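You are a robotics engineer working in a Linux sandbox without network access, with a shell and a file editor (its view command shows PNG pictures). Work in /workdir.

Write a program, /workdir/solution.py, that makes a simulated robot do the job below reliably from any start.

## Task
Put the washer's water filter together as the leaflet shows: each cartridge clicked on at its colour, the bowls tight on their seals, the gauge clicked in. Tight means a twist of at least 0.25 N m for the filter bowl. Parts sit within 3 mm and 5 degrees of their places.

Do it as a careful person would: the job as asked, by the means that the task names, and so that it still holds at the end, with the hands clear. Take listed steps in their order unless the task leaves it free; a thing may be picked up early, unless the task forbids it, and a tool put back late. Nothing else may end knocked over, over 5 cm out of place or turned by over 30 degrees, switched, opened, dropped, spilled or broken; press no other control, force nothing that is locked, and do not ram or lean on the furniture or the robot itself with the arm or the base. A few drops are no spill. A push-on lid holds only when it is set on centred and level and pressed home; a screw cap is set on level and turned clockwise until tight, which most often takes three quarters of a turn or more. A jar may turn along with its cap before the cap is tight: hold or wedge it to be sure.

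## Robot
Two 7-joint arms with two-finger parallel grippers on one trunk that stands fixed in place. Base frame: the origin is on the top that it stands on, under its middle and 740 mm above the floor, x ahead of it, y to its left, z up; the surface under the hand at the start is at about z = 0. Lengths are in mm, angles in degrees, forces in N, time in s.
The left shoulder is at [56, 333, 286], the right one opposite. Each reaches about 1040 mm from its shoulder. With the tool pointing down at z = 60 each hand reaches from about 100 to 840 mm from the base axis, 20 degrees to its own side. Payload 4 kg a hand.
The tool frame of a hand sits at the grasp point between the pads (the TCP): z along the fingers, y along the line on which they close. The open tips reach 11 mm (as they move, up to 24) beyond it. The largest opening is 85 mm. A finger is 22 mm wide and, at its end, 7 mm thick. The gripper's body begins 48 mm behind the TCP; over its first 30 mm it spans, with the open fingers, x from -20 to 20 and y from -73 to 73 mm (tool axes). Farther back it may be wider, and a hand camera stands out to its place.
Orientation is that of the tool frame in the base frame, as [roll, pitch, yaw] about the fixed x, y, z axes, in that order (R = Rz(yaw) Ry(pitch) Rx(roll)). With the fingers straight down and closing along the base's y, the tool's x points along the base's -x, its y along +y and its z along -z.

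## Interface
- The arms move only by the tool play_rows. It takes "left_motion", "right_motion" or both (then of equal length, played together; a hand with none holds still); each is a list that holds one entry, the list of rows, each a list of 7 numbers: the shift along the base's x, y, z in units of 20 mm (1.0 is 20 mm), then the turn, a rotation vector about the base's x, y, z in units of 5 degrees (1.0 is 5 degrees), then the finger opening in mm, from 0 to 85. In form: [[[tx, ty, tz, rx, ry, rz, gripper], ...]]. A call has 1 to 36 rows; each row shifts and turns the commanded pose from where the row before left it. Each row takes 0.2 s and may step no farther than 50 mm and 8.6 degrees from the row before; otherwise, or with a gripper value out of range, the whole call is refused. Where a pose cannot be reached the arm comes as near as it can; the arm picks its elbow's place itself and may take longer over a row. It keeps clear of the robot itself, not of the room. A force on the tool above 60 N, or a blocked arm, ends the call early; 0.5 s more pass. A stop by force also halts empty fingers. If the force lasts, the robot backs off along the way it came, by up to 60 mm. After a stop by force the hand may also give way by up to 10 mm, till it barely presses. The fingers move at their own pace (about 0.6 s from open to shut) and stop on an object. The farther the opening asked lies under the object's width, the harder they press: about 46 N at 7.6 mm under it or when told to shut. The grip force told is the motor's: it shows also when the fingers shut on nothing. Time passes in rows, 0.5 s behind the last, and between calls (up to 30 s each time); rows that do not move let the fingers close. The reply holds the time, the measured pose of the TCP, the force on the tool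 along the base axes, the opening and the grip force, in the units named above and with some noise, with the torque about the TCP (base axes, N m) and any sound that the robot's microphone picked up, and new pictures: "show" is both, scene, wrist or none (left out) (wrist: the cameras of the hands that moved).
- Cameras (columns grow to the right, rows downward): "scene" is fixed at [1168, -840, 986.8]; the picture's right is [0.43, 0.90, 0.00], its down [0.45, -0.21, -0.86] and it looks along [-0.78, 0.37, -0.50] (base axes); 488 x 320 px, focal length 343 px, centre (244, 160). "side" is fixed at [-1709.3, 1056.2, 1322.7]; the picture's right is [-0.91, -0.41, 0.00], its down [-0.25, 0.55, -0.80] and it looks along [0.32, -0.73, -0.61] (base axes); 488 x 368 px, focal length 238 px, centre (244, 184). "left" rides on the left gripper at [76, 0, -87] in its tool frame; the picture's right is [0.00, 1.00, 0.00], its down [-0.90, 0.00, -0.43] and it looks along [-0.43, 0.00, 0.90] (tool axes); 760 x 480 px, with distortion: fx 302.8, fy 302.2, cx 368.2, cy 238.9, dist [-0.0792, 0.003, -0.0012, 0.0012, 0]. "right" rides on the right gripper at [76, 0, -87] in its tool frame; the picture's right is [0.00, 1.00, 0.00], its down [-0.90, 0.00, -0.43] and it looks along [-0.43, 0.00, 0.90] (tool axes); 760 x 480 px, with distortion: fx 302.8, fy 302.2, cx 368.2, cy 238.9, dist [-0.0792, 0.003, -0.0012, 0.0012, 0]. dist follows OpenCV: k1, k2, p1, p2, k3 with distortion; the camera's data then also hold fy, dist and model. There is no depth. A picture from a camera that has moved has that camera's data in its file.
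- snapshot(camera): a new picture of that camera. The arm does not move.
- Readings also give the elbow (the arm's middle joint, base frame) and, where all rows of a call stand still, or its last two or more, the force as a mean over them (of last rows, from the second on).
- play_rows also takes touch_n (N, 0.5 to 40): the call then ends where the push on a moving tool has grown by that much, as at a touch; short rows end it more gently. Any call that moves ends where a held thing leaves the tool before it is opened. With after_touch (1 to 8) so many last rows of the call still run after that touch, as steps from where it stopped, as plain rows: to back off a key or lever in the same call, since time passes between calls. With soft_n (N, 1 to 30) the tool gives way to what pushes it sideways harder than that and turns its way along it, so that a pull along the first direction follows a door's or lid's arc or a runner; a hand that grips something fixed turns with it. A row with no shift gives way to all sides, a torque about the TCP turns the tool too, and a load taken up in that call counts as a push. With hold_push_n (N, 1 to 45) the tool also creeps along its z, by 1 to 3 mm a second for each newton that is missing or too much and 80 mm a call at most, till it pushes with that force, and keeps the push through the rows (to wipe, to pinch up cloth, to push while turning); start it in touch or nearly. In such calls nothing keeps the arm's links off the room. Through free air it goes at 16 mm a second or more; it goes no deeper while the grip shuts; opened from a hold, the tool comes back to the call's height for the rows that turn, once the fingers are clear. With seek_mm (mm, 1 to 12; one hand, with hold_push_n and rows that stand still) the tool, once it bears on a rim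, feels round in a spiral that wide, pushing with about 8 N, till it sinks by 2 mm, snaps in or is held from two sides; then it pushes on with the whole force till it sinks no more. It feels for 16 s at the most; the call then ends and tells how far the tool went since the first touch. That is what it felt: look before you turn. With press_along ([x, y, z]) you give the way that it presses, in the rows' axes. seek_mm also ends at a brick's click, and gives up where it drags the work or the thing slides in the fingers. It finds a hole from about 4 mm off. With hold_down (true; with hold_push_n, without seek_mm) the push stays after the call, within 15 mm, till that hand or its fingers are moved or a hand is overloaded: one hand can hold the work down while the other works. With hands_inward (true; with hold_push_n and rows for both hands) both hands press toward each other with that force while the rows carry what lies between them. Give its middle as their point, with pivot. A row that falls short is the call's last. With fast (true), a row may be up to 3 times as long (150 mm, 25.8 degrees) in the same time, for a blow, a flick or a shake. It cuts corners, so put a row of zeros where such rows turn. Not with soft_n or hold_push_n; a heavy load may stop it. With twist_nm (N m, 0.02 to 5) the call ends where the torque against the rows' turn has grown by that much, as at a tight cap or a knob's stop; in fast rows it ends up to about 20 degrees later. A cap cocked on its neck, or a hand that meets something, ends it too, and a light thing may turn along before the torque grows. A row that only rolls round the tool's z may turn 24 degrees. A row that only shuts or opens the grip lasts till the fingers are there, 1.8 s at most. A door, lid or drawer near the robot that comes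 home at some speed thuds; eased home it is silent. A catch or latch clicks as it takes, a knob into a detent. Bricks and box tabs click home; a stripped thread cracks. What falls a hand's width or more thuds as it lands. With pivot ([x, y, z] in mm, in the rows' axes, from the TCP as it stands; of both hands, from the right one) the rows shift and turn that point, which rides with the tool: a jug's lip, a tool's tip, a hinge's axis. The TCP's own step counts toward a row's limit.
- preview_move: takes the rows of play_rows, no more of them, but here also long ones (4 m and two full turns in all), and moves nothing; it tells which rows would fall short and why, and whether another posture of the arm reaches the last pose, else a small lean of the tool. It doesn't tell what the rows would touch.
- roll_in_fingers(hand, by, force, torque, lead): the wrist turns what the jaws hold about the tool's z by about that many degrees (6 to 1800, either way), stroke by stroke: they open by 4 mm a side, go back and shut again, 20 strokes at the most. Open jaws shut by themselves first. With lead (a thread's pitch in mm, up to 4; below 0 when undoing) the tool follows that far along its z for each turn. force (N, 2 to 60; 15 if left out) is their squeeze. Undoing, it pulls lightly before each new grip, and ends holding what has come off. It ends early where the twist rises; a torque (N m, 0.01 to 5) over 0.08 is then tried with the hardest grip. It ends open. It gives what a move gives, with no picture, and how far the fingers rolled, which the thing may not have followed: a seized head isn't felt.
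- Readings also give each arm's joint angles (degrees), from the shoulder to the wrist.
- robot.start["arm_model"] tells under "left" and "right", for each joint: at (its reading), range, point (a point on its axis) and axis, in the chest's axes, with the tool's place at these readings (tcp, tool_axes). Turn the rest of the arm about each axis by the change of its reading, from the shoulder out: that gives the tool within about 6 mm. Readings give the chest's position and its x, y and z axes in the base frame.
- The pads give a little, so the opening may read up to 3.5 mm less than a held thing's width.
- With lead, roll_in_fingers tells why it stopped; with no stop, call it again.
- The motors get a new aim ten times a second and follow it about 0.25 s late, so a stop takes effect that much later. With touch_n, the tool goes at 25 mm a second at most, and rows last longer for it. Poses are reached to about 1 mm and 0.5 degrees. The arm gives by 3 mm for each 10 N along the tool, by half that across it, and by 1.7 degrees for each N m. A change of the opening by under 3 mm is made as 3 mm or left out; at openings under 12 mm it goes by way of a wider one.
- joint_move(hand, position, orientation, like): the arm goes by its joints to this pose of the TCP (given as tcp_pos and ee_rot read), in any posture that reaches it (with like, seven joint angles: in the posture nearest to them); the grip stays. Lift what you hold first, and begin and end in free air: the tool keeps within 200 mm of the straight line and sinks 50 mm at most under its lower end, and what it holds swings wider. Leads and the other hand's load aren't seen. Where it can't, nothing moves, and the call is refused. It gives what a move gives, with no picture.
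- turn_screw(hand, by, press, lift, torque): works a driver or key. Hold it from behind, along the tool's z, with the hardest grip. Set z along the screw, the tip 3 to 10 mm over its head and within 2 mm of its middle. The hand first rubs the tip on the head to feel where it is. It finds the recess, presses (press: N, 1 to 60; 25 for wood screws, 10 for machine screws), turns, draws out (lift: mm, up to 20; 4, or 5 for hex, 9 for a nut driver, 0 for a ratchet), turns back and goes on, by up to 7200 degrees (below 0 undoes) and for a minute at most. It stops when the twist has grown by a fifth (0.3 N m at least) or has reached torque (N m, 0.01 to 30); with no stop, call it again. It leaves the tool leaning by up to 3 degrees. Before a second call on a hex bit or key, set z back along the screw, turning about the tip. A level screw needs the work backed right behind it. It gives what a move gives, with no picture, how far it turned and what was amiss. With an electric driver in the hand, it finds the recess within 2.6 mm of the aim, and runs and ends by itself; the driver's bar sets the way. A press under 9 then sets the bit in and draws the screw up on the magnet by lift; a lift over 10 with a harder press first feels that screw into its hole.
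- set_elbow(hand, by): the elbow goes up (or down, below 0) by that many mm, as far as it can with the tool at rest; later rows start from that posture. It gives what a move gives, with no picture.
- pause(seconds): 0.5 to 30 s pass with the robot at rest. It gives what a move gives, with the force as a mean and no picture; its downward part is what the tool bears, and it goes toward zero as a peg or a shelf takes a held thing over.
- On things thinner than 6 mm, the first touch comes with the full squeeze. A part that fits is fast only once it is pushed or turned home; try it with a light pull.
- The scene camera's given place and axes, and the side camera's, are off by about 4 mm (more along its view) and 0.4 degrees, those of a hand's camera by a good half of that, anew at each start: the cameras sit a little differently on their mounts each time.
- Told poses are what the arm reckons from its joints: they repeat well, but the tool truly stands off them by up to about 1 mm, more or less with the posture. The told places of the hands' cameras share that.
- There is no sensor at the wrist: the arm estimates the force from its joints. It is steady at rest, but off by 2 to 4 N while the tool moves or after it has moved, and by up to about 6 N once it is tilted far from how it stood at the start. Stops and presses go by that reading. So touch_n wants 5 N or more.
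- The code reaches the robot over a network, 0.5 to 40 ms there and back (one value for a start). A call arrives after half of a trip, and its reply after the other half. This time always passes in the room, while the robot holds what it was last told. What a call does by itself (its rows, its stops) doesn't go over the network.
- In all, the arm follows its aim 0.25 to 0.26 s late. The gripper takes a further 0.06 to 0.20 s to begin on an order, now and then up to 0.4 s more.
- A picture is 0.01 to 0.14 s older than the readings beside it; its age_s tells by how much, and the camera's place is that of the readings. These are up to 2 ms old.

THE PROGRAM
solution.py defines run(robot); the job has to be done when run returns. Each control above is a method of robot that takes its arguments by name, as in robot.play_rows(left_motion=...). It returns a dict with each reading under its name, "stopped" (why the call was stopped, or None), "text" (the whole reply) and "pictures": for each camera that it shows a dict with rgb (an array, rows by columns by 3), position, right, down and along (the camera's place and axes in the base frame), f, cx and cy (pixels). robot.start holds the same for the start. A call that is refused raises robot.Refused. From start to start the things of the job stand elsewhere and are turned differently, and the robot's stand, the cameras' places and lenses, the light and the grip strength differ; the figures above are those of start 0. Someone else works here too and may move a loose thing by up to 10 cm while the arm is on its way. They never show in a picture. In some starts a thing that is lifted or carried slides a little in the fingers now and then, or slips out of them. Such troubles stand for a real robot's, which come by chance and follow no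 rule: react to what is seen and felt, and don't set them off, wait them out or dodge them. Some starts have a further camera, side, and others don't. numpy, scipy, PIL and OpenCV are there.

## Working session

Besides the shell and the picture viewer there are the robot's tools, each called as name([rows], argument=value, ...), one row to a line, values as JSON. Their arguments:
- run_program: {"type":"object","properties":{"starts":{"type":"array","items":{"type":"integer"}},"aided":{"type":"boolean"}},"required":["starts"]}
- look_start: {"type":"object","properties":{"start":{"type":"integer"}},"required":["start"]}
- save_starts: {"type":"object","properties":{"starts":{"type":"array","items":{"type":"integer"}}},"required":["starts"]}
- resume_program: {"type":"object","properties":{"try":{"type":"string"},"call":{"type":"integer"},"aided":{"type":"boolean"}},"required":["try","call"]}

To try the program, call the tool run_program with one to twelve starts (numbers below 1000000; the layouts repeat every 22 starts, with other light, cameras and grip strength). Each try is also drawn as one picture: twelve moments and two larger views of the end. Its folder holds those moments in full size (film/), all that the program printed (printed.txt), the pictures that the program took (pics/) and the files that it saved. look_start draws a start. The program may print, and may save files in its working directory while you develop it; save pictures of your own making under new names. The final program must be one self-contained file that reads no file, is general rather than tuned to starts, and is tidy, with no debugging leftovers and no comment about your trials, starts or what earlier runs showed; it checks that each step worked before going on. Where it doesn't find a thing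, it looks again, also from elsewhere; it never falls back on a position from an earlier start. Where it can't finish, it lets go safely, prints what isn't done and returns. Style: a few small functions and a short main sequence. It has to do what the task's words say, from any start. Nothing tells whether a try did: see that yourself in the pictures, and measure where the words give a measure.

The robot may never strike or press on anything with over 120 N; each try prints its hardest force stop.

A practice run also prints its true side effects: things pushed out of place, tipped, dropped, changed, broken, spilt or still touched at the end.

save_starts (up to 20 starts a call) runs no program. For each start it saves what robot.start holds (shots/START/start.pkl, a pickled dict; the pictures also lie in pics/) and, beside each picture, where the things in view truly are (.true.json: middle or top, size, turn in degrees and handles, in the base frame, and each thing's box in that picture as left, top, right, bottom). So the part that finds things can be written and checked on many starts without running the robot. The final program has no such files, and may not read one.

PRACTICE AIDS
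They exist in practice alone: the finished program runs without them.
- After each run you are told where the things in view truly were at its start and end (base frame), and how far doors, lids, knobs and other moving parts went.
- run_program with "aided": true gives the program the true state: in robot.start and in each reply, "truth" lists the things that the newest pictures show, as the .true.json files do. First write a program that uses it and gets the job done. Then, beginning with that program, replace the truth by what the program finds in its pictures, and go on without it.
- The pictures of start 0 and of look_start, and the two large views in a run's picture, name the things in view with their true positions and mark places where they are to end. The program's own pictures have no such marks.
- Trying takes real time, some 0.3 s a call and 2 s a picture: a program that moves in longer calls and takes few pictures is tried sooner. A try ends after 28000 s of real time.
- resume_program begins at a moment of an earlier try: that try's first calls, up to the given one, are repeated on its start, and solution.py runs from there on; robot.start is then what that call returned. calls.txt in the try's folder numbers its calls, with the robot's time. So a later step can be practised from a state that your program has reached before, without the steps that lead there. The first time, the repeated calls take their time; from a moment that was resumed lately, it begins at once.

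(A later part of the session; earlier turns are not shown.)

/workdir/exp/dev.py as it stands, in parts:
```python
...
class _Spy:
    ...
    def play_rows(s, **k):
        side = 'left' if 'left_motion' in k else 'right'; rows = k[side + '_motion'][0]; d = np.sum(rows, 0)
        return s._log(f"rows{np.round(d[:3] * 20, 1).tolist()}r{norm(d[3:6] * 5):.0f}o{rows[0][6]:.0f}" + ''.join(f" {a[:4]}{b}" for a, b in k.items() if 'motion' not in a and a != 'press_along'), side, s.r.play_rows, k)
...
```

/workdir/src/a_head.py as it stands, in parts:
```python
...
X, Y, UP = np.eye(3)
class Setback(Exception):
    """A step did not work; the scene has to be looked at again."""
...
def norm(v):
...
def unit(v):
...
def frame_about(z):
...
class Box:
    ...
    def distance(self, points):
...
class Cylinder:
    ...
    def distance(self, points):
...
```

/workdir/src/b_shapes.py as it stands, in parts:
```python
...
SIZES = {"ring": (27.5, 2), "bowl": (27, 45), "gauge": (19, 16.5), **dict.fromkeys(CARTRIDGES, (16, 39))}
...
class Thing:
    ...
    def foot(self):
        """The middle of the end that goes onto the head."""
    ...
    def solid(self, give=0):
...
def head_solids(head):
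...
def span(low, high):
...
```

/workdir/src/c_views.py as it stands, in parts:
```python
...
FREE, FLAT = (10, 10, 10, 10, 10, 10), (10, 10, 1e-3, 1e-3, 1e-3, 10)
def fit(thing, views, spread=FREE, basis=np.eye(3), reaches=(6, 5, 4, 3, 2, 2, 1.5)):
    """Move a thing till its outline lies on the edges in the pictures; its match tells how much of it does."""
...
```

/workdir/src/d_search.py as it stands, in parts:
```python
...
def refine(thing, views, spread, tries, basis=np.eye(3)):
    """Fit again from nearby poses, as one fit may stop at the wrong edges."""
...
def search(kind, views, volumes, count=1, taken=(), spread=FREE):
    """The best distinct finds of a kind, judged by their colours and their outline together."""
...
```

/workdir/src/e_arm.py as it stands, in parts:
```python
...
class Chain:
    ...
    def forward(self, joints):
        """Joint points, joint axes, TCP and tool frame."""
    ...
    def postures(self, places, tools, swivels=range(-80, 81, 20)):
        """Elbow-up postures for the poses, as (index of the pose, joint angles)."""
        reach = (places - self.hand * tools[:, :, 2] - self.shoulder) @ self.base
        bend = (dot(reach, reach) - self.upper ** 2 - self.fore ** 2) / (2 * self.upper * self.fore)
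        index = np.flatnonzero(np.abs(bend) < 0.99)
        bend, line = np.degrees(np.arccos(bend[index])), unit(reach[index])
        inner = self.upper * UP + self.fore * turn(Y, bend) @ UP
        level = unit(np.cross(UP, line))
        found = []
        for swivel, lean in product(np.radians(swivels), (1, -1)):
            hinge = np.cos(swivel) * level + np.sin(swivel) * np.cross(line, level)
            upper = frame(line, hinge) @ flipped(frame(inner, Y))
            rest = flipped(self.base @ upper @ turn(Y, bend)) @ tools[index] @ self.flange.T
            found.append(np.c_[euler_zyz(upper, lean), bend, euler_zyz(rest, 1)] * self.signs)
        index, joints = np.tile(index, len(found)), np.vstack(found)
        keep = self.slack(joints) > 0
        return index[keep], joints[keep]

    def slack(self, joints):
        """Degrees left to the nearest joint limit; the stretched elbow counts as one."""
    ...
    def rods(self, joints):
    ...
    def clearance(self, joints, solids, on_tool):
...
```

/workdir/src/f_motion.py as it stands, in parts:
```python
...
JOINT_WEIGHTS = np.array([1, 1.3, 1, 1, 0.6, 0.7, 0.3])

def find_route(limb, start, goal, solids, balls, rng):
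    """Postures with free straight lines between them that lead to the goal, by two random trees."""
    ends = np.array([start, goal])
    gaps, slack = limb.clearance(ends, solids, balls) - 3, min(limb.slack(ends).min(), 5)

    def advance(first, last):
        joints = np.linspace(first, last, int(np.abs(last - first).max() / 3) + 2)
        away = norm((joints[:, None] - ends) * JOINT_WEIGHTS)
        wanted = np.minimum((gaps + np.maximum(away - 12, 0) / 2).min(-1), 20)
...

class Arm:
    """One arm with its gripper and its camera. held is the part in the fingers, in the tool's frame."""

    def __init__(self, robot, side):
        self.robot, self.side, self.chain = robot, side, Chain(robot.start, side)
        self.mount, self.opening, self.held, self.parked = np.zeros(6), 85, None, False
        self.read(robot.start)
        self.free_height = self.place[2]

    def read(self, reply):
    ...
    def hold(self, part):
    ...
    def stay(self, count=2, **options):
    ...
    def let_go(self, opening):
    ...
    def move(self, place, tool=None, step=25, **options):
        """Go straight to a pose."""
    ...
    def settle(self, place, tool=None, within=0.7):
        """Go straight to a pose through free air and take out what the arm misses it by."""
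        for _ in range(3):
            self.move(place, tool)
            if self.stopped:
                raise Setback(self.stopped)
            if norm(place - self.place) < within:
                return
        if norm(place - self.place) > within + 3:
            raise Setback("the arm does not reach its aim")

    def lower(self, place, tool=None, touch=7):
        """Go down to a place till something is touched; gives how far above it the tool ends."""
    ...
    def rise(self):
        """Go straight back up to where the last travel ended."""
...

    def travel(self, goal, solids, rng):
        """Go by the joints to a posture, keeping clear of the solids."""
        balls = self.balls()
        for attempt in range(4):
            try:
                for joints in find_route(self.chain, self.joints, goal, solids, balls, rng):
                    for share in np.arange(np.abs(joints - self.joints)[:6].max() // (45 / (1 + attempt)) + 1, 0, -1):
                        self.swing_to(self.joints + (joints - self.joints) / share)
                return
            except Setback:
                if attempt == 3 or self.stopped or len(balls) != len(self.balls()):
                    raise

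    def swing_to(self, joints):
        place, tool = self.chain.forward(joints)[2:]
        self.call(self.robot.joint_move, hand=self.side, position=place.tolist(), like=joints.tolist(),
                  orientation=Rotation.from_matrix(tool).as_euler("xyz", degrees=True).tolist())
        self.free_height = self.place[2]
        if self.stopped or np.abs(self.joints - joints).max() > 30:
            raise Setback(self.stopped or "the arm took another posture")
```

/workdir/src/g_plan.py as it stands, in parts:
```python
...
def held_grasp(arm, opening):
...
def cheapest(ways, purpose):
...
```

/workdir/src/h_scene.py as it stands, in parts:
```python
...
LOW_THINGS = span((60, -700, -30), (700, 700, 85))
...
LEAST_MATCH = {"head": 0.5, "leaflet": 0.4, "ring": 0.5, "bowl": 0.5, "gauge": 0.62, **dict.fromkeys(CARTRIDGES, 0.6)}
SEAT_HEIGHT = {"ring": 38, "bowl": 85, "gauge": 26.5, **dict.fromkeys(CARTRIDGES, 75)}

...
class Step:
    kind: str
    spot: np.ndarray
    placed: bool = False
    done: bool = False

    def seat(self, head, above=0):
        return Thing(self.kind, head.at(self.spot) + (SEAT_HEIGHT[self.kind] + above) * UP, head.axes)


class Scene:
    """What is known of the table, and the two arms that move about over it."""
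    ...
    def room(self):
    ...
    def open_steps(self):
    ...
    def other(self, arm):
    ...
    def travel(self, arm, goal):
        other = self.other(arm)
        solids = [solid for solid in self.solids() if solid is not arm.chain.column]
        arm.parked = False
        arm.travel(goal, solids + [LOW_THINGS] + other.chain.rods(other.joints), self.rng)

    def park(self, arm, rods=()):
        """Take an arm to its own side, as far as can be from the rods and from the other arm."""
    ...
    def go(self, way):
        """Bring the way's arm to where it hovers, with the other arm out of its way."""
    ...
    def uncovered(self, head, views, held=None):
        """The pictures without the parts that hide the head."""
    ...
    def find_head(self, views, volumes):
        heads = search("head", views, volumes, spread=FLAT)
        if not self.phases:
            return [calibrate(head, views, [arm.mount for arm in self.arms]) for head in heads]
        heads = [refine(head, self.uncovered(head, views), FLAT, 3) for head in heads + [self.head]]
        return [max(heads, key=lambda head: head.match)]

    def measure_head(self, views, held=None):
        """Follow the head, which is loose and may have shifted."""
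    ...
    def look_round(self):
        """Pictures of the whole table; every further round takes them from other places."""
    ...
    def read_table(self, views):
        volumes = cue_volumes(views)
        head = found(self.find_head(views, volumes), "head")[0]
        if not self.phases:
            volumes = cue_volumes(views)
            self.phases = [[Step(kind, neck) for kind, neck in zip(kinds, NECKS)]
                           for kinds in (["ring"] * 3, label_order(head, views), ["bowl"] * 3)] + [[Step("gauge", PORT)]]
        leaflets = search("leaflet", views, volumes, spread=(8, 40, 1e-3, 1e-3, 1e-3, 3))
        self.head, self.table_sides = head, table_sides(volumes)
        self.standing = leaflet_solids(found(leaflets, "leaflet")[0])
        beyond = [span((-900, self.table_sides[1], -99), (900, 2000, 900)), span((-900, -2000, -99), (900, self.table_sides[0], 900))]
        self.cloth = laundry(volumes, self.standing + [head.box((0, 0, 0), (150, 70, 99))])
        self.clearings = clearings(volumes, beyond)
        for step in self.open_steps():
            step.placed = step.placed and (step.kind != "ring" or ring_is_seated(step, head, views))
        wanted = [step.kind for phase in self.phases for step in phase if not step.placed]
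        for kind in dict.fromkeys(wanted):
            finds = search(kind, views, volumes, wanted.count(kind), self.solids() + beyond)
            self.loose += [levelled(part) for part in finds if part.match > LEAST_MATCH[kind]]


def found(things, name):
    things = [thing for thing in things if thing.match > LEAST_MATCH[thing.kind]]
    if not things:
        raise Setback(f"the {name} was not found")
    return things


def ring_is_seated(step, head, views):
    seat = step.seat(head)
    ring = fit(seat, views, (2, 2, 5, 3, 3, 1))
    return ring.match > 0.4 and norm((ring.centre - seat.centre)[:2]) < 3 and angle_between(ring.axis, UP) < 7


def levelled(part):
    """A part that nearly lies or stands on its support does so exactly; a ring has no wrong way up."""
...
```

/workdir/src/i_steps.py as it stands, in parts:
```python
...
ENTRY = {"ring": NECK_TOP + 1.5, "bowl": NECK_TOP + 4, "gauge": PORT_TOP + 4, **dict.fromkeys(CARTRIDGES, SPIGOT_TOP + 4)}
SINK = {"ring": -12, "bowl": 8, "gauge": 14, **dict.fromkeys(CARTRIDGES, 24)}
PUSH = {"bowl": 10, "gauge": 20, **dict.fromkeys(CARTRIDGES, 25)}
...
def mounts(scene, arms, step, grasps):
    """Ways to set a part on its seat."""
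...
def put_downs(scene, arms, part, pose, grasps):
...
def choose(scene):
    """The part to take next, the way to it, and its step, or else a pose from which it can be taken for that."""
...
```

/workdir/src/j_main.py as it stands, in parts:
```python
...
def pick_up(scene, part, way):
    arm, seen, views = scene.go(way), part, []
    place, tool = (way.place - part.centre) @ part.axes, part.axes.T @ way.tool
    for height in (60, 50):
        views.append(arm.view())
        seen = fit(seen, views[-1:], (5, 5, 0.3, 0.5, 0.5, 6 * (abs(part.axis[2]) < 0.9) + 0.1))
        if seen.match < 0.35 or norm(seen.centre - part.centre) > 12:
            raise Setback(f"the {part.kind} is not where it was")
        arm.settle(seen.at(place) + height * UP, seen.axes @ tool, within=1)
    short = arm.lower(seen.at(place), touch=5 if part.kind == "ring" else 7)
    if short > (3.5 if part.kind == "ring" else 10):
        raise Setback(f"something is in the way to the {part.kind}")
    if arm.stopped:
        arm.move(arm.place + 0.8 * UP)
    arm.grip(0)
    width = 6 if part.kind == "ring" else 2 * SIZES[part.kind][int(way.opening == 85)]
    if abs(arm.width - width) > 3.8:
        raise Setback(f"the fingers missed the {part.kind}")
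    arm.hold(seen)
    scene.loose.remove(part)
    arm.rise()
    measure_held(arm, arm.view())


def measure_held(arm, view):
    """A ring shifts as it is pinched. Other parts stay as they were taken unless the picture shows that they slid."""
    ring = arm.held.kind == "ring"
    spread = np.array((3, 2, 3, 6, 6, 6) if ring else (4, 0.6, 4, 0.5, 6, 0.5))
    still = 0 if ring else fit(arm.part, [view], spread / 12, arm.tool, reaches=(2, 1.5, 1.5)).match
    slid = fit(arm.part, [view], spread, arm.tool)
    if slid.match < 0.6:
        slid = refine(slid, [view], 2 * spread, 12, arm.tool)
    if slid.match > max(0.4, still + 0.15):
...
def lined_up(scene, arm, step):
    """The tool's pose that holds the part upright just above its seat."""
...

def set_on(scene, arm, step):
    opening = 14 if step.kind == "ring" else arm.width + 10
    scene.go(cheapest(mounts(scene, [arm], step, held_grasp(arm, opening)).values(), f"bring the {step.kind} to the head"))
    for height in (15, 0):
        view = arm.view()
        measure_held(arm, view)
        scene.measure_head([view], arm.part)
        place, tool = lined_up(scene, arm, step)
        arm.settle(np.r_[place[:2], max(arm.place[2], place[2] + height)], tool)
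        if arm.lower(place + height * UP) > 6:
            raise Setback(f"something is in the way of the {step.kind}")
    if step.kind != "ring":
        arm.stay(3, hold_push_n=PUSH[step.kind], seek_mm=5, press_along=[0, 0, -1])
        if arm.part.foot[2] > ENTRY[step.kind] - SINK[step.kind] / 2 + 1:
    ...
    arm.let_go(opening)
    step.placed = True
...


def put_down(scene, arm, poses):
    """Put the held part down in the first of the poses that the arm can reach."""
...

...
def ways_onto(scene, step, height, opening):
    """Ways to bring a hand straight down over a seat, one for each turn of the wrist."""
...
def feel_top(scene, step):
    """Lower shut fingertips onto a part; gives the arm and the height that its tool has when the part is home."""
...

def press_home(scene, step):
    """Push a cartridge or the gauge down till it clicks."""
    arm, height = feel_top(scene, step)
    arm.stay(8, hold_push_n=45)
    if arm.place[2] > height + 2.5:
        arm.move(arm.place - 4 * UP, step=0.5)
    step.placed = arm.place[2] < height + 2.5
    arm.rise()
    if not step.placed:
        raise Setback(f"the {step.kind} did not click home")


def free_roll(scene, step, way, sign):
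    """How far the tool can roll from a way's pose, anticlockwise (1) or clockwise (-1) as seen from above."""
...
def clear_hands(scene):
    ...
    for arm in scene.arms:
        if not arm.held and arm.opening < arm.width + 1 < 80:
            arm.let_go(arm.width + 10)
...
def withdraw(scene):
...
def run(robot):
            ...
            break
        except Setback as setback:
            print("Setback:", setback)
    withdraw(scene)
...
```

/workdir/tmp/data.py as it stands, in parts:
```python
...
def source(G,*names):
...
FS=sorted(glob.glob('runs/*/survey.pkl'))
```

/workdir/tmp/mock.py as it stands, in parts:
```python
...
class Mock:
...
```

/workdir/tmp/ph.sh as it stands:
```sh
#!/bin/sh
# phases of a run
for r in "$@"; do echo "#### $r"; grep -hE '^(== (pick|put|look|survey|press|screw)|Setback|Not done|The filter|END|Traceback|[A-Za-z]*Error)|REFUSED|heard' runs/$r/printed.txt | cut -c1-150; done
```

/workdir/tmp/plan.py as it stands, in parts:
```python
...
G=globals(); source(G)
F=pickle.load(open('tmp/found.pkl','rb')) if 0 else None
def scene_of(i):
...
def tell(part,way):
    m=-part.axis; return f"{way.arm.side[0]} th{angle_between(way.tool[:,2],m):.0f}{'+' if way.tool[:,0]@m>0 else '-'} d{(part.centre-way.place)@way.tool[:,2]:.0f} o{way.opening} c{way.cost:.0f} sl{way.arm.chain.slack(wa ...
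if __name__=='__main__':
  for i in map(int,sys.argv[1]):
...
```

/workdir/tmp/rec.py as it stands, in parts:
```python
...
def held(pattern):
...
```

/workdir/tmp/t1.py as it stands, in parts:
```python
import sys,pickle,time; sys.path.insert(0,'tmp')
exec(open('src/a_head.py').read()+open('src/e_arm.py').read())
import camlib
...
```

View /workdir/tmp/a.png

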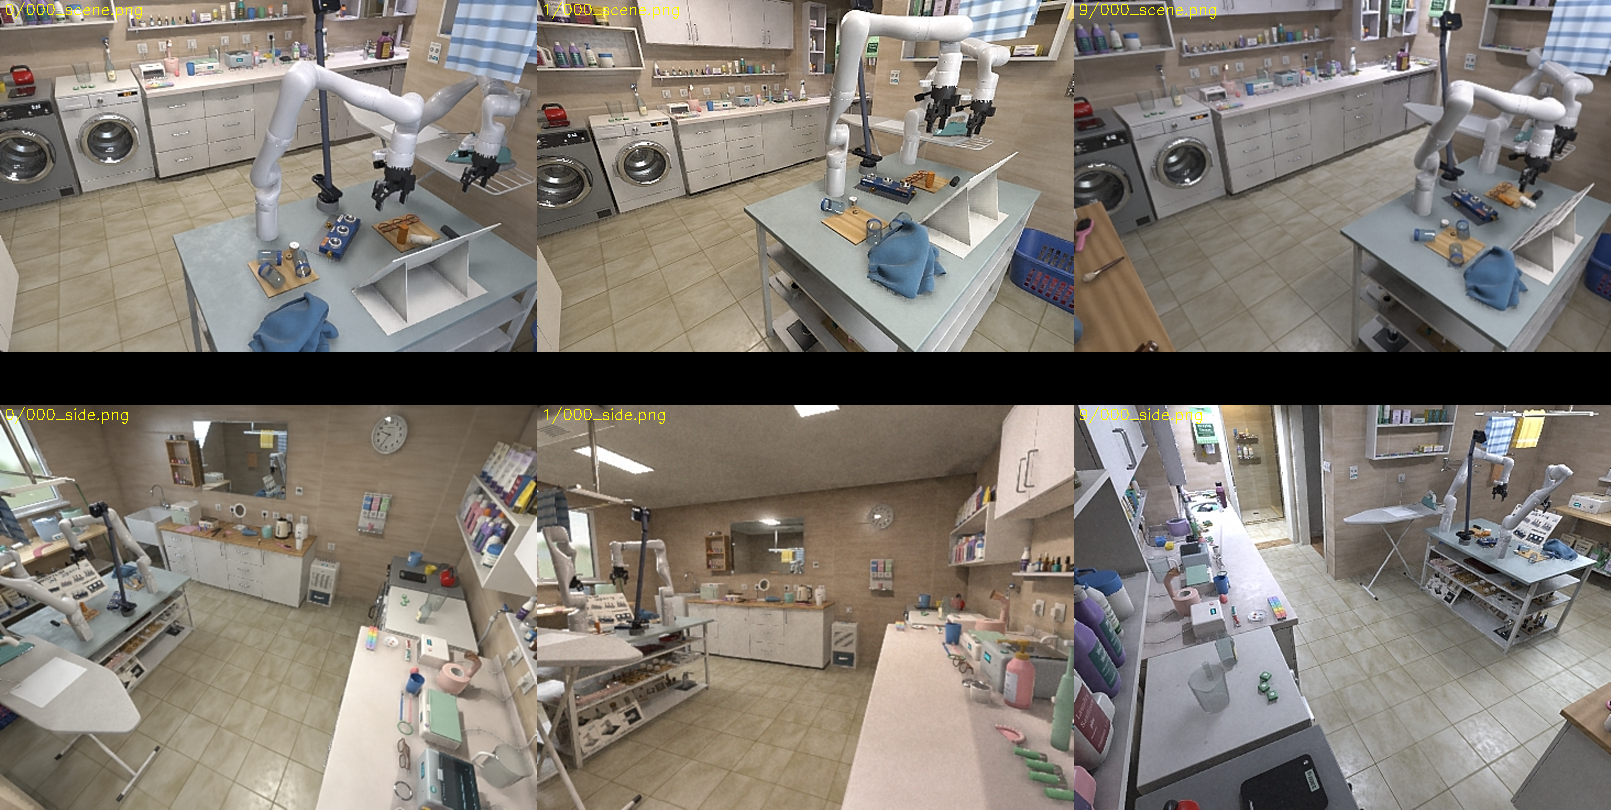

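```bash
cd /workdir
python3 - <<'E'
def sub(p,a,b):
    s=open(p).read(); assert s.count(a)==1,(p,a,s.count(a)); open(p,'w').write(s.replace(a,b))
# ---- routes
p='src/f_motion.py'; s=open(p).read()
a=s.index('def find_route'); b=s.index('class Arm:')
s=s[:a]+'''class Router:
    """Finds a way by the joints between two postures that keeps clear of the solids, with the tool within bounds."""

    def __init__(self, limb, ends, solids, balls, bounds, rng):
        self.limb, self.ends, self.solids, self.balls, self.rng = limb, np.array(ends), solids, balls, rng
        self.gaps, self.slack = limb.clearance(self.ends, solids, balls) - 3, min(limb.slack(self.ends).min(), 5)
        places = limb.forward(self.ends)[2]
        self.bounds = span(np.minimum(bounds[0], places.min(0) - 40), np.maximum(bounds[1], places.max(0) + 40))

    def advance(self, first, last):
        """How far the straight line is free. Near its ends a way may be as narrow as they are."""
        joints = np.linspace(first, last, int(np.abs(last - first).max() / 3) + 2)
        away = norm((joints[:, None] - self.ends) * JOINT_WEIGHTS)
        wanted = np.minimum((self.gaps + np.maximum(away - 12, 0) / 2).min(-1), 20)
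        free = (self.limb.slack(joints) >= self.slack) & (self.bounds.distance(self.limb.forward(joints)[2]) < 0)
        free &= self.limb.clearance(joints, self.solids, self.balls) > wanted
        return last if free.all() else joints[max(free.argmin() - 3, 0)]

    def is_free(self, *postures):
        return all(self.advance(first, last) is last for first, last in zip(postures, postures[1:]))

    def grow(self, tree, aim):
        path = tree[norm((np.array([path[-1] for path in tree]) - aim) * JOINT_WEIGHTS).argmin()]
        tree.append(path + [self.advance(path[-1], aim)])
        return tree[-1][-1]

    def straightened(self, route):
        for attempt in range(80):
            if len(route) == 2:
                break
            i = 1 + attempt % (len(route) - 2)
            before, via, after = route[i - 1:i + 2]
            nearer = via + self.rng.random(7) * ((before + after) / 2 - via) * self.rng.random()
            if self.is_free(before, after):
                del route[i]
            elif self.is_free(before, nearer, after):
                route[i] = nearer
        return route

    def route(self):
        """Grow a random tree from either end till they meet."""
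        start, goal = self.ends
        if self.is_free(start, goal):
            return [goal]
        trees = [[start]], [[goal]]
        for attempt in range(600):
            near, far = trees[attempt % 2], trees[1 - attempt % 2]
            aim = near[self.rng.integers(len(near))][-1] + self.rng.normal(size=7) * self.rng.uniform(8, 40)
            reached = self.grow(near, aim)
            if self.grow(far, reached) is reached:
                return self.straightened(trees[0][-1] + trees[1][-1][-2::-1])[1:]
        raise Setback("no free way for the arm")


'''+s[b:]
a=s.index('    def travel(self, goal'); b=s.index('    def swing_to')
s=s[:a]+'''    def travel(self, goal, solids, bounds, rng):
        """Go by the joints to a posture. After a refusal the hops are shorter and the bounds wider."""
        balls = self.balls()
        for attempt in range(4):
            router = Router(self.chain, [self.joints, goal], solids, balls, bounds + [[-60 * attempt], [60 * attempt]], rng)
            try:
                for joints in router.route():
                    for share in np.arange(np.abs(joints - self.joints)[:6].max() // (45 / (1 + attempt)) + 1, 0, -1):
                        self.swing_to(self.joints + (joints - self.joints) / share)
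                return
            except Setback:
                if attempt == 3 or self.stopped or len(balls) != len(self.balls()):
                    raise

'''+s[b:]
s=s.replace('bounds + [[-60 * attempt], [60 * attempt]]','bounds + 60 * attempt * np.array([[-1], [1]])')
open(p,'w').write(s)
sub(p,'''            self.move(place, tool)
            if self.stopped:''','''            self.move(place, tool, **({"touch_n": 12} if place[2] < self.place[2] - 8 else {}))
            if self.stopped:''')
sub('src/e_arm.py','''        keep = self.slack(joints) > 0
''','''        keep = (self.slack(joints) > 0) & (np.abs(joints[:, 2]) < 110) & (joints[:, 1] > -25)
''')
sub('src/e_arm.py','"""Elbow-up postures for the poses,','"""Elbow-up postures that face the poses,')
p='src/h_scene.py'
sub(p,'"gauge": 26.5','"gauge": 29.5')
sub(p,'''        arm.parked = False
        arm.travel(goal, solids + [LOW_THINGS] + other.chain.rods(other.joints), self.rng)''','''        right, left = self.table_sides
        bounds = [(120, right + 100, 0), (500, left - 100, 300)] if arm.held else [(50, -700, 0), (560, 640, 430)]
        arm.parked = False
        arm.travel(goal, solids + [LOW_THINGS] + other.chain.rods(other.joints), np.array(bounds), self.rng)''')
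sub(p,'''        heads = [refine(head, self.uncovered(head, views), FLAT, 3) for head in heads + [self.head]]''','''        heads = [refine(replace(head, match=0), self.uncovered(head, views), FLAT, 4) for head in heads + [self.head]]''')
E
sed -n '/^def refine/,/^def search/p' src/d_search.py
```

```text
def refine(thing, views, spread, tries, basis=np.eye(3)):
    """Fit again from nearby poses, as one fit may stop at the wrong edges."""
    rng = np.random.default_rng(0)
    for jolt in rng.normal(size=(tries, 6)) * spread * 0.6:
        other = fit(thing.moved(basis @ jolt[:3], basis @ jolt[3:]), views, spread, basis)
        thing = max(thing, other, key=lambda one: one.match)
    return thing


def search(kind, views, volumes, count=1, taken=(), spread=FREE):
```

```bash
cd /workdir && python3 - <<'E'
def sub(p,a,b):
    s=open(p).read(); assert s.count(a)==1,(p,a,s.count(a)); open(p,'w').write(s.replace(a,b))
p='src/h_scene.py'
sub(p,'''        heads = [refine(replace(head, match=0), self.uncovered(head, views), FLAT, 4) for head in heads + [self.head]]
''','''        heads = [(head, self.uncovered(head, views)) for head in heads + [self.head]]
        heads = [refine(fit(head, bare, FLAT), bare, FLAT, 3) for head, bare in heads]
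''')
s=open(p).read()
a=s.index('        for step in self.open_steps():\n            step.placed = step.placed and'); b=s.index('def found(')
s=s[:a]+'''        self.find_parts(views, volumes, beyond)

    def find_parts(self, views, volumes, beyond):
        """Look for all parts that are still wanted. One that is on its seat already counts as placed."""
        for step in self.open_steps():
            if step.kind == "ring":
                step.placed = ring_is_seated(step, self.head, views)
        steps = [step for phase in self.phases for step in phase]
        for kind in dict.fromkeys(step.kind for step in steps if not step.placed):
            wanted = [step for step in steps if step.kind == kind and not step.placed]
            taken = [step.seat(self.head).solid(-15) for step in steps if step.kind == kind and step.placed]
            taken += self.room() + self.standing + self.cloth + beyond + head_solids(self.head) * (kind != "ring")
            for part in search(kind, views, volumes, len(wanted), taken):
                seats = [step for step in wanted if step in self.open_steps() and stands_on(part, step.seat(self.head))]
                if part.match > LEAST_MATCH[kind] and seats:
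                    seats[0].placed = True
                elif part.match > LEAST_MATCH[kind]:
                    self.loose.append(levelled(part))


'''+s[b:]
s=s.replace('''def ring_is_seated(''','''def stands_on(part, seat):
    return part.kind != "ring" and norm(part.centre - seat.centre) < 13 and abs(part.axis[2]) > 0.98


def ring_is_seated(''')
open(p,'w').write(s)

p='src/j_main.py'
sub(p,'''    arm, seen, views = scene.go(way), part, []
''','''    arm, seen = scene.go(way), part
''')
sub(p,'''        views.append(arm.view())
        seen = fit(seen, views[-1:], (5, 5, 0.3, 0.5, 0.5, 6 * (abs(part.axis[2]) < 0.9) + 0.1))
''','''        seen = fit(seen, [arm.view()], (5, 5, 1e-3, 1e-3, 1e-3, 6 if abs(part.axis[2]) < 0.9 else 1e-3))
''')
sub(p,'''    arm.hold(seen)
    scene.loose.remove(part)
    arm.rise()
    measure_held(arm, arm.view())

''','''    arm.hold(seen)
    if part.kind != "ring":
        arm.held = between_pads(arm.held)
    scene.loose.remove(part)
    arm.rise()
    measure_held(arm, arm.view())


def between_pads(held):
    """The pads centre a rigid part and square it up."""
    axis = held.axis * (Y if abs(held.axis[1]) > 0.7 else X + UP)
    return replace(held, centre=held.centre * (X + UP), axes=frame_about(unit(axis)))

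''')
s=open(p).read()
a=s.index('def set_on('); b=s.index('def put_down(')
s=s[:a]+'''def bring_to_entry(scene, arm, step):
    for height in (15, 0):
        view = arm.view()
        measure_held(arm, view)
        scene.measure_head([view], arm.part)
        place, tool = lined_up(scene, arm, step)
        arm.settle(np.r_[place[:2], max(arm.place[2], place[2] + height)], tool)
        if arm.lower(place + height * UP) > 8:
            raise Setback(f"something is in the way of the {step.kind}")


def feel_in(arm, step):
    """Let the held part feel its way onto its seat; tells whether it went on."""
    arm.stay(3, hold_push_n=PUSH[step.kind], seek_mm=5, press_along=[0, 0, -1])
    step.clicked = "snap" in arm.text
    return arm.part.foot[2] < ENTRY[step.kind] - SINK[step.kind] / 2 + 1


def set_on(scene, arm, step):
    opening = 14 if step.kind == "ring" else arm.width + 10
    scene.go(cheapest(mounts(scene, [arm], step, held_grasp(arm, opening)).values(), f"bring the {step.kind} to the head"))
    for _ in range(2):
        bring_to_entry(scene, arm, step)
        step.placed = step.kind == "ring" or feel_in(arm, step)
        if step.placed:
            arm.let_go(opening)
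        arm.rise()
        if step.placed:
            return
    raise Setback(f"the {step.kind} did not go on")


'''+s[b:]
a=s.index('def press_home('); b=s.index('def free_roll(')
s=s[:a]+'''def press_home(scene, step):
    """Push a cartridge or the gauge down till it clicks, or with more than any click takes."""
    arm, height = feel_top(scene, step)
    arm.stay(8, hold_push_n=45)
    if not step.clicked and "snap" not in arm.text:
        arm.move(arm.place - 4 * UP, step=0.5)
    home = arm.place[2] < height + 2.5
    arm.rise()
    if not home:
        raise Setback(f"the {step.kind} did not click home")


'''+s[b:]
open(p,'w').write(s)
sub(p,'''        if not arm.held and arm.opening < arm.width + 1 < 80:''','''        if not arm.held and arm.opening + 1 < arm.width:''')
sub(p,'''        except Setback as setback:
            print("Setback:", setback)''','''        except Exception as setback:
            print("Setback:", setback)''')
sub('src/h_scene.py','''    placed: bool = False
''','''    placed: bool = False
    clicked: bool = False
''')
E
grep -n -A12 "== press_home" runs/018_start9/printed.txt | grep -E "hold|touc|rows\[0.0, 0.0, -4" | cut -c1-150 | head -12;  grep -h -E "seek5" runs/018_start*/printed.txt | sed -E 's/.*(hold[0-9]+).*(p\[[^]]*\]).*w([0-9.]+)\/[0-9.]+ /\1 \2 w\3/' | cut -c1-200
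```

```text
203-  #140 rows[-0.2, -0.2, -45.1]r0o0 touc7 r t314 p[301.8, -126.0, 145.0] F[0.8, -2.0, 1.9] Tz-0.06 w0.0/34.0   the force on the tool changed by as 
204-  #141 rows[-0.9, -0.3, -12.9]r0o0 touc7 r t315 p[302.1, -126.2, 145.0] F[1.6, -2.2, 1.9] Tz-0.06 w0.0/33.8   the force on the tool changed by as 
205-  #142 rows[0.0, 0.0, 0.0]r0o0 hold45 r t317 p[301.9, -125.3, 137.8] F[-5.1, -7.5, 44.8] Tz-0.11 w0.0/33.5   heard: snap
256-  #181 rows[0.2, 0.3, -45.7]r0o0 touc7 l t383 p[219.5, -101.7, 145.0] F[-1.0, 0.9, 1.7] Tz0.06 w0.0/35.3   the force on the tool changed by as muc
257-  #182 rows[0.4, 0.1, -12.9]r0o0 touc7 l t384 p[220.3, -101.8, 145.2] F[-0.8, 1.3, 1.9] Tz0.1 w0.0/33.8   the force on the tool changed by as much
258-  #183 rows[0.0, 0.0, 0.0]r0o0 hold45 l t387 p[221.3, -102.0, 138.5] F[-2.5, 12.1, 45.1] Tz0.11 w0.0/33.4   heard: snap
764-  #603 rows[0.1, -0.2, -45.7]r0o0 touc7 l t1140 p[154.2, -158.6, 71.4] F[-1.2, 0.7, 2.2] Tz0.13 w0.0/34.4   the force on the tool changed by as mu
765-  #604 rows[0.2, -0.1, -10.3]r0o0 touc7 l t1141 p[154.4, -158.6, 71.4] F[-0.8, 0.8, 2.0] Tz0.12 w0.0/34.9   the force on the tool changed by as mu
766-  #605 rows[0.0, 0.0, 0.0]r0o0 hold45 l t1144 p[154.3, -158.2, 70.1] F[-2.4, 15.3, 44.0] Tz0.18 w0.0/33.7   heard: snap
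767-  #606 rows[0.0, 0.0, -4.0]r0o0 l t1146 p[154.2, -158.2, 70.1] F[-2.6, 18.1, 51.8] Tz0.19 w0.0/33.5  
hold25 p[192.4, 22.1, 102.8] w31.6  it sank and bears again, or is held from two sides; the com the right tool went since the first touch: [-0.2, -0.6, -8.6]
hold25 p[352.7, -4.8, 103.9] w31.6  it sank and bears again, or is held from two sides; the com the right tool went since the first touch: [0.5, 0.6, -14.4] heard: snap
hold25 p[283.1, 18.0, 92.6] w32.0  it sank and bears again, or is held from two sides; the com the left tool went since the first touch: [0.0, 0.9, -8.6]
hold10 p[189.1, 18.9, 114.5] w52.4  the right tool went since the first touch: [-1.5, -3.0, 0.0]
hold10 p[274.2, 3.2, 114.1] w52.4  it sank and bears again, or is held from two sides; the com the left tool went since the first touch: [0.1, 0.3, 0.1]
hold10 p[360.2, -27.5, 121.4] w52.4  it sank and bears again, or is held from two sides; the com the right tool went since the first touch: [3.8, -2.6, -4.5]
hold20 p[215.0, -68.9, 57.8] w37.1  it sank and bears again, or is held from two sides; the com the left tool went since the first touch: [-1.6, -7.0, -10.0]
hold25 p[193.3, 22.2, 97.2] w32.5  it sank and bears again, or is held from two sides; the com the right tool went since the first touch: [0.3, 0.0, -14.3] heard: snap
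hold25 p[353.2, -4.4, 102.1] w31.5  it sank and bears again, or is held from two sides; the com the right tool went since the first touch: [-0.4, 1.4, -15.3] heard: snap
hold25 p[281.6, 17.2, 92.4] w31.5  it sank and bears again, or is held from two sides; the com the left tool went since the first touch: [1.2, 1.5, -9.1]
hold10 p[184.2, 21.6, 109.8] w52.4  it sank and bears again, or is held from two sides; the com the right tool went since the first touch: [-5.5, 1.0, -9.0]
hold10 p[275.5, 7.5, 120.1] w54.3  the left tool went since the first touch: [0.8, 2.7, 0.0]
hold10 p[359.7, 1.0, 107.7] w52.4  it sank and bears again, or is held from two sides; the com the left tool went since the first touch: [0.1, 3.7, -3.6]
hold20 p[215.2, -63.5, 58.0] w37.2  it sank and bears again, or is held from two sides; the com the left tool went since the first touch: [-1.0, -5.5, -9.8]
hold25 p[310.9, -134.2, 111.6] w31.9  it sank and bears again, or is held from two sides; the com the right tool went since the first touch: [1.7, 0.4, -8.9]
hold25 p[208.1, -107.4, 112.7] w32.3  it sank and bears again, or is held from two sides; the com the left tool went since the first touch: [-1.0, -1.5, -9.3]
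hold25 p[143.1, -69.9, 90.9] w31.9  it sank and bears again, or is held from two sides; the com the left tool went since the first touch: [-0.3, -0.8, -7.5]
hold10 p[137.1, -75.0, 117.6] w53.5  it sank and bears again, or is held from two sides; the com the right tool went since the first touch: [-1.2, -2.4, -8.0]
hold10 p[217.4, -100.4, 116.6] w52.7  it sank and bears again, or is held from two sides; the com the left tool went since the first touch: [0.0, 0.1, 0.0]
hold10 p[303.5, -132.9, 117.5] w52.5  it sank and bears again, or is held from two sides; the com the right tool went since the first touch: [-0.4, 1.7, -3.5]
hold20 p[154.0, -164.1, 56.1] w38.0  it sank and bears again, or is held from two sides; the com the left tool went since the first touch: [-0.8, -5.9, -10.1]
```

```bash
cd /workdir && cat >> exp/dev.py <<'E'
def _tb(f):
    def g(*a):
        try: return f(*a)
        except Setback: raise
        except Exception:
            import traceback; print('BUG', traceback.format_exc()); raise
    return g
fit_next_part, clear_hands, Scene.survey = _tb(fit_next_part), _tb(clear_hands), _tb(Scene.survey)
E
sed -i 's/|Traceback|/|Traceback|BUG|/' tmp/ph.sh; rm -f tmp/scene?.pkl; (timeout 500 python3 tmp/t7.py 01234 > tmp/t7a.txt &  timeout 500 python3 tmp/t7.py 56789 > tmp/t7b.txt; wait); cat tmp/t7a.txt tmp/t7b.txt | grep -v "^    "; cat tmp/data.py
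```

```text
011_start3 head 0.89*0 leaf 0.89*6 ring 0.99*1 ring 0.98*1 ring 0.97*1 sedi 0.92*1 carb 0.83*2 resi 0.96*1 bowl 0.77*2 bowl 0.81*2 bowl 0.75*1 gaug 0.80*2 -636.0 560.0 [([528.0, -384.0], 80)] scr 37
012_start1 head 0.89*1 leaf 0.95*0 ring 1.00*1 ring 1.00*1 ring 1.00*0 sedi 0.86*1 carb 0.91*0 resi 0.90*1 bowl 0.80*1 bowl 0.74*1 bowl 0.71*1 gaug 0.80*1 -732.0 460.0 [([556.0, -504.0], 96)] scr 35
012_start2 head 0.89*0 leaf 0.85*15 ring 0.99*1 ring 0.99*1 ring 0.98*1 sedi 0.87*1 carb 0.85*1 resi 0.96*1 bowl 0.88*1 bowl 0.85*1 bowl 0.73*1 gaug 0.79*1 -632.0 564.0 [([548.0, -408.0], 110)] scr 34
012_start5 head 0.88*0 leaf 0.93*2 ring 1.00*1 ring 1.00*1 ring 1.00*0 sedi 0.92*1 carb 0.89*1 resi 0.98*0 bowl 0.87*1 bowl 0.84*1 bowl 0.76*1 gaug 0.82*1 -632.0 564.0 [([520.0, -400.0], 82)] scr 34
012_start9 head 0.87*2 leaf 0.93*1 ring 1.00*1 ring 1.00*1 ring 0.96*1 sedi 0.91*1 carb 0.85*1 resi 0.87*1 bowl 0.87*2 bowl 0.90*2 bowl 0.88*1 gaug 0.84*2 -732.0 464.0 [([540.0, -508.0], 103)] scr 34
013_start10 head 0.89*1 leaf 0.66*15 ring 0.97*1 ring 0.92*1 ring 0.89*1 sedi 0.76*1 carb 0.86*2 resi 0.94*0 bowl 0.90*1 bowl 0.75*2 bowl 0.82*2 gaug 0.83*2 -632.0 568.0 [([532.0, -412.0], 94)] scr 38
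013_start22 head 0.88*1 leaf 0.93*1 ring 1.00*1 ring 0.99*1 ring 1.00*1 sedi 0.83*2 carb 1.00*1 resi 0.96*1 bowl 0.87*2 bowl 0.88*1 bowl 0.83*1 gaug 0.82*2 -680.0 512.0 [([544.0, -460.0], 104)] scr 35
013_start26 head 0.90*0 leaf 0.91*1 ring 0.99*1 ring 0.98*1 ring 0.94*1 sedi 0.93*1 carb 0.99*1 resi 0.88*1 bowl 0.87*1 bowl 0.85*1 bowl 0.59*1 gaug 0.78*1 -632.0 564.0 [([552.0, -412.0], 104)] scr 33
013_start30 head 0.89*0 leaf 0.96*0 ring 1.00*1 ring 1.00*0 ring 0.99*1 sedi 0.96*1 carb 0.98*1 resi 0.96*1 bowl 0.92*1 bowl 0.79*1 bowl 0.85*1 gaug 0.86*1 -580.0 612.0 [([548.0, -364.0], 108)] scr 34
013_start6 head 0.92*1 leaf 0.93*1 ring 1.00*0 ring 1.00*0 ring 1.00*0 sedi 0.91*1 carb 0.96*1 resi 0.96*1 bowl 0.89*1 bowl 0.81*1 bowl 0.81*1 gaug 0.83*1 -684.0 512.0 [([544.0, -452.0], 103)] scr 34
import pickle,glob,numpy as np,cv2,sys,time
np.set_printoptions(precision=1,suppress=True,linewidth=200)
def source(G,*names):
    for n in sorted(glob.glob('src/*.py')):
        if not names or n[4] in names: exec(compile(open(n).read(),n,'exec'),G)
def survey(f,G):
    o=pickle.load(open(f,'rb')); T=[]
    for r in o:
        for t in r['truth']:
            if not any(t['name']==u['name'] and np.linalg.norm(np.subtract(t['centre'],u['centre']))<15 for u in T): T.append(t)
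    M={'left':np.zeros(6),'right':np.zeros(6)}; V=[]
    for r in o[1:]:
        (c,p),=r['pictures'].items()
        A=np.array([p['right'],p['down'],p['along']]).T@np.array([[0,1,0],[-.9035,0,-.4286],[-.4286,0,.9035]]); tcp=p['position']-A@G['CAMERA_AT']
        b=G['mask_balls'](85); V.append(G['View'](p,M[c],np.c_[tcp+b[:,:3]@A.T,b[:,3]]))
    return V,list(M.values()),T
def draw(G,view,things,k=2,box=None):
    im=view.lens['rgb'][:,:,::-1].copy(); im[view.clear<.5]=im[view.clear<.5]//2+np.uint8([0,0,60])
    im=cv2.resize(im,None,fx=k,fy=k,interpolation=cv2.INTER_CUBIC); us=[]
    for t in things:
        e=G['outline'](t.kind,(view.eye-t.centre)@t.axes); u=(view.project(t.at(e[:,:3]))+.5)*k; us.append(u)
        for a in u: cv2.circle(im,tuple(int(x) for x in a),1,(0,255,0),-1)
    if box:
        c=((us[0].min(0)+us[0].max(0))/2).astype(int); c=np.clip(c,0,[760*k,480*k]); im=cv2.copyMakeBorder(im,box,box,box,box,0)[c[1]+box//2:c[1]+box//2+box,c[0]+box//2:c[0]+box//2+box]
    return im[::-1,::-1].copy()
def sheet(ims,cols,out='tmp/a.png'):
    ims=ims+[0*ims[0]]*(-len(ims)%cols); cv2.imwrite(out,np.vstack([np.hstack(ims[i:i+cols]) for i in range(0,len(ims),cols)]))
FS=sorted(glob.glob('runs/*/survey.pkl'))
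```

```bash
cd /workdir && cat > tmp/route.py <<'E'
import sys; sys.path.insert(0,'tmp')
from data import *; from mock import Mock
G=globals(); source(G)
exec(open('tmp/plan.py').read().split("F=pickle")[1].split('\n',1)[1].split("if __name__")[0])
class M2(Mock):
    def play_rows(s,**k): 
        h='left' if 'left_motion' in k else 'right'; s.r[h+'_width']=k[h+'_motion'][0][0][6]; return dict(s.r)
    def joint_move(s,hand,position,orientation,like):
        s.log.append((hand,np.array(position),np.array(like))); return Mock.joint_move(s,hand,position,orientation,like)
Mock_=Mock
for i in map(int,sys.argv[1]):
    sc=scene_of(i); n=int(FS[i].split('start')[1].split('/')[0])%22; r=M2(n,G); r.log=[]
    for a in sc.arms: a.robot=r
    T0=time.time(); out=[]; carry=[]
    try:
        keep=sc.standing,sc.loose; View0=Arm.view; Arm.view=lambda s:None; sc.surveys=0; sc.look_round(); sc.standing,sc.loose=keep; out.append(f'survey{len(sc.views)}/{len(r.log)}')
        while sc.open_steps():
            part,way,step=choose(sc); n0=len(r.log)
            a=sc.go(way); pl,tl=a.place,a.tool; a.place,a.tool=way.place,way.tool; a.hold(part); sc.loose.remove(part); r.r[a.side+'_width']=a.width=2*SIZES[part.kind][0] if part.kind!='ring' else 6
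            a.place,a.tool=pl,tl; n1=len(r.log)
            if isinstance(step,Thing):
                w=cheapest(put_downs(sc,[a],part,step,held_grasp(a,way.opening)).values(),''); sc.go(w); a.place,a.tool=w.place,w.tool; q=a.part; q.directed=True; sc.loose.append(q); a.held=None
                out.append(f'{part.kind[:4]}{part.centre.round().astype(int).tolist()} {tell(part,way)} ASIDE'); continue
            w=cheapest(mounts(sc,[a],step,held_grasp(a,14 if part.kind=='ring' else a.width+10)).values(),'mount'); sc.go(w); carry+=r.log[n1:]; n2=len(r.log); a.held=None; step.placed=True
            if part.kind!='ring':
                h=SEAT_HEIGHT[step.kind]+SIZES[step.kind][1]+(5 if part.kind=='bowl' else 24)
                sc.go(cheapest(ways_onto(sc,step,h,66 if part.kind=='bowl' else 0).values(),'top'))
            step.done=True
            if part.kind!='ring' or way.cost>15: out.append(f"{part.kind[:4]} {tell(part,way).rsplit(' ',1)[0]} m{w.cost:.0f} [{n1-n0},{n2-n1},{len(r.log)-n2}]")
        withdraw(sc) if 0 else [sc.park(a) for a in sc.arms]
    except Setback as e: out.append(f'SETBACK {e} {[p.centre.round().tolist() for p in sc.loose]}')
    P=np.array([l[1] for l in r.log]); C=np.array([l[1] for l in carry])
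    print(FS[i][9:-11],f'{time.time()-T0:.0f}s hops',len(P),P.min(0).round(),P.max(0).round(),'carry',C.min(0).round(),C.max(0).round(),'\n    ',' | '.join(out),flush=True)
E
(timeout 560 python3 tmp/route.py 01234 > tmp/t7a.txt 2>&1 &  timeout 560 python3 tmp/route.py 56789 > tmp/t7b.txt 2>&1; wait); cat tmp/t7a.txt tmp/t7b.txt | grep -v "^vote"
```

```text
start3 45s hops 109 [ -70. -640.  140.] [526. 640. 380.] carry [ 169. -368.  159.] [362. 181. 232.] 
     survey12/38 | sedi r th0- d22 o46 c4 m5 [2,2,1] | resi r th55+ d20 o46 c9 m9 [2,1,1] | carb l th80+ d15 o46 c21 m18 [7,4,5] | bowl r th15+ d21 o68 c4 m5 [1,2,1] | bowl l th15- d21 o68 c7 m7 [6,2,1] | bowl l th80+ d18 o68 c7 m18 [2,5,4] | gaug l th15+ d27 o52 c7 m8 [6,1,1]
start1 57s hops 136 [ -40. -640.  136.] [547. 674. 412.] carry [ 109. -296.  154.] [423.  74. 231.] 
     survey12/34 | resi r th0- d22 o46 c2 m4 [1,1,1] | carb r th45+ d30 o46 c7 m8 [2,2,6] | sedi r th55+ d27 o46 c13 m17 [8,2,8] | bowl r th45+ d16 o68 c9 m11 [8,2,7] | bowl l th65+ d23 o68 c8 m17 [1,5,2] | bowl r th80+ d15 o68 c8 m17 [5,3,2] | gaug l th15+ d27 o52 c8 m8 [9,2,1]
start2 43s hops 50 [ -40. -480.  129.] [480. 640. 349.] carry [ 224. -109.  149.] [382. 127. 217.] 
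     survey12/30 | resi r th65+ d23 o46 c8 m11 [2,3,1] | carb[442, 250, 16] r th90- d3 o85 c8 sl18 ASIDE | SETBACK no free way for the arm [[454.0, 203.0, 17.0], [208.0, -393.0, 35.0], [341.0, -410.0, 35.0], [379.0, -328.0, 35.0], [222.0, -286.0, 24.0], [372.0, 72.0, 16.0]]
start5 37s hops 75 [ -40. -640.  143.] [512. 640. 372.] carry [ 195. -242.  158.] [405. 161. 225.] 
     survey12/26 | sedi r th0- d22 o46 c3 m7 [2,2,1] | resi r th45+ d30 o46 c9 m7 [2,2,1] | carb l th45+ d30 o46 c13 m10 [7,2,4] | bowl l th45+ d16 o68 c11 m9 [7,3,1] | bowl l th45+ d16 o68 c7 m9 [2,3,1] | SETBACK no arm can take the bowl [[144.0, -323.0, 26.0], [261.0, -257.0, 24.0]]
start9 49s hops 112 [ -40. -640.  135.] [553. 666. 380.] carry [ 138. -386.  157.] [454.  70. 225.] 
     survey12/31 | resi r th55+ d27 o46 c9 m7 [4,1,1] | sedi r th80+ d8 o46 c5 m21 [2,2,8] | carb l th55+ d27 o46 c13 m15 [7,2,2] | bowl r th45+ d16 o68 c9 m10 [5,2,6] | bowl l th45+ d16 o68 c13 m10 [3,4,1] | bowl r th45+ d16 o68 c10 m9 [6,1,1] | gaug l th15+ d27 o52 c8 m17 [6,2,1]
start10 57s hops 118 [ -40. -640.  128.] [488. 640. 380.] carry [ 140. -212.  164.] [397. 253. 225.] 
     survey12/28 | carb r th15- d21 o46 c4 m5 [2,2,1] | resi r th80+ d18 o46 c11 m15 [2,3,2] | sedi[435, 232, 16] r th90+ d3 o85 c18 sl38 ASIDE | sedi l th45+ d30 o46 c12 m11 [17,2,1] | bowl l th15+ d21 o68 c6 m7 [3,2,1] | bowl r th30+ d19 o68 c13 m9 [10,2,1] | bowl r th80+ d1 o68 c8 m18 [2,2,2] | gaug l th15+ d27 o52 c7 m7 [9,2,1]
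start22 48s hops 55 [ -40. -480.  147.] [475. 640. 437.] carry [ 184. -142.  176.] [395.  70. 219.] 
     survey12/34 | resi r th15- d21 o46 c4 m5 [1,1,1] | sedi r th55+ d27 o46 c8 m7 [2,3,1] | SETBACK no free way for the arm [[394.0, 332.0, 17.0], [315.0, -429.0, 34.0], [228.0, -399.0, 34.0], [301.0, -307.0, 34.0], [210.0, -285.0, 23.0]]
start26 56s hops 100 [ -42. -640.  128.] [524. 675. 391.] carry [ 174. -192.  172.] [374. 221. 228.] 
     survey12/28 | resi r th65+ d23 o46 c6 m11 [2,2,2] | carb r th55+ d19 o46 c14 m12 [4,2,2] | sedi[469, 193, 16] r th90- d3 o85 c5 sl41 ASIDE | sedi l th45+ d30 o46 c11 m9 [15,2,8] | bowl r th30+ d19 o68 c12 m8 [2,2,1] | bowl l th55+ d13 o68 c17 m15 [8,3,4] | SETBACK the bowl was not found [[234.0, -228.0, 24.0]]
start30 38s hops 33 [ -40. -480.  150.] [508. 640. 303.] carry [207. 119. 199.] [386. 132. 200.] 
     survey12/24 | SETBACK no free way for the arm [[326.0, 279.0, 24.0], [363.0, 401.0, 23.0], [402.0, 230.0, 16.0], [312.0, -215.0, 35.0], [397.0, -274.0, 31.0], [240.0, -315.0, 53.0], [169.0, -216.0, 18.0]]
start6 50s hops 63 [ -61. -640.  145.] [476. 640. 395.] carry [ 120. -640.  168.] [280. 143. 388.] 
     survey12/34 | resi r th55+ d27 o46 c8 m8 [1,2,1] | SETBACK no free way for the arm [[431.0, 148.0, 17.0], [360.0, 284.0, 24.0], [330.0, -376.0, 35.0], [434.0, -315.0, 27.0], [248.0, -382.0, 35.0], [253.0, -279.0, 24.0]]
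```

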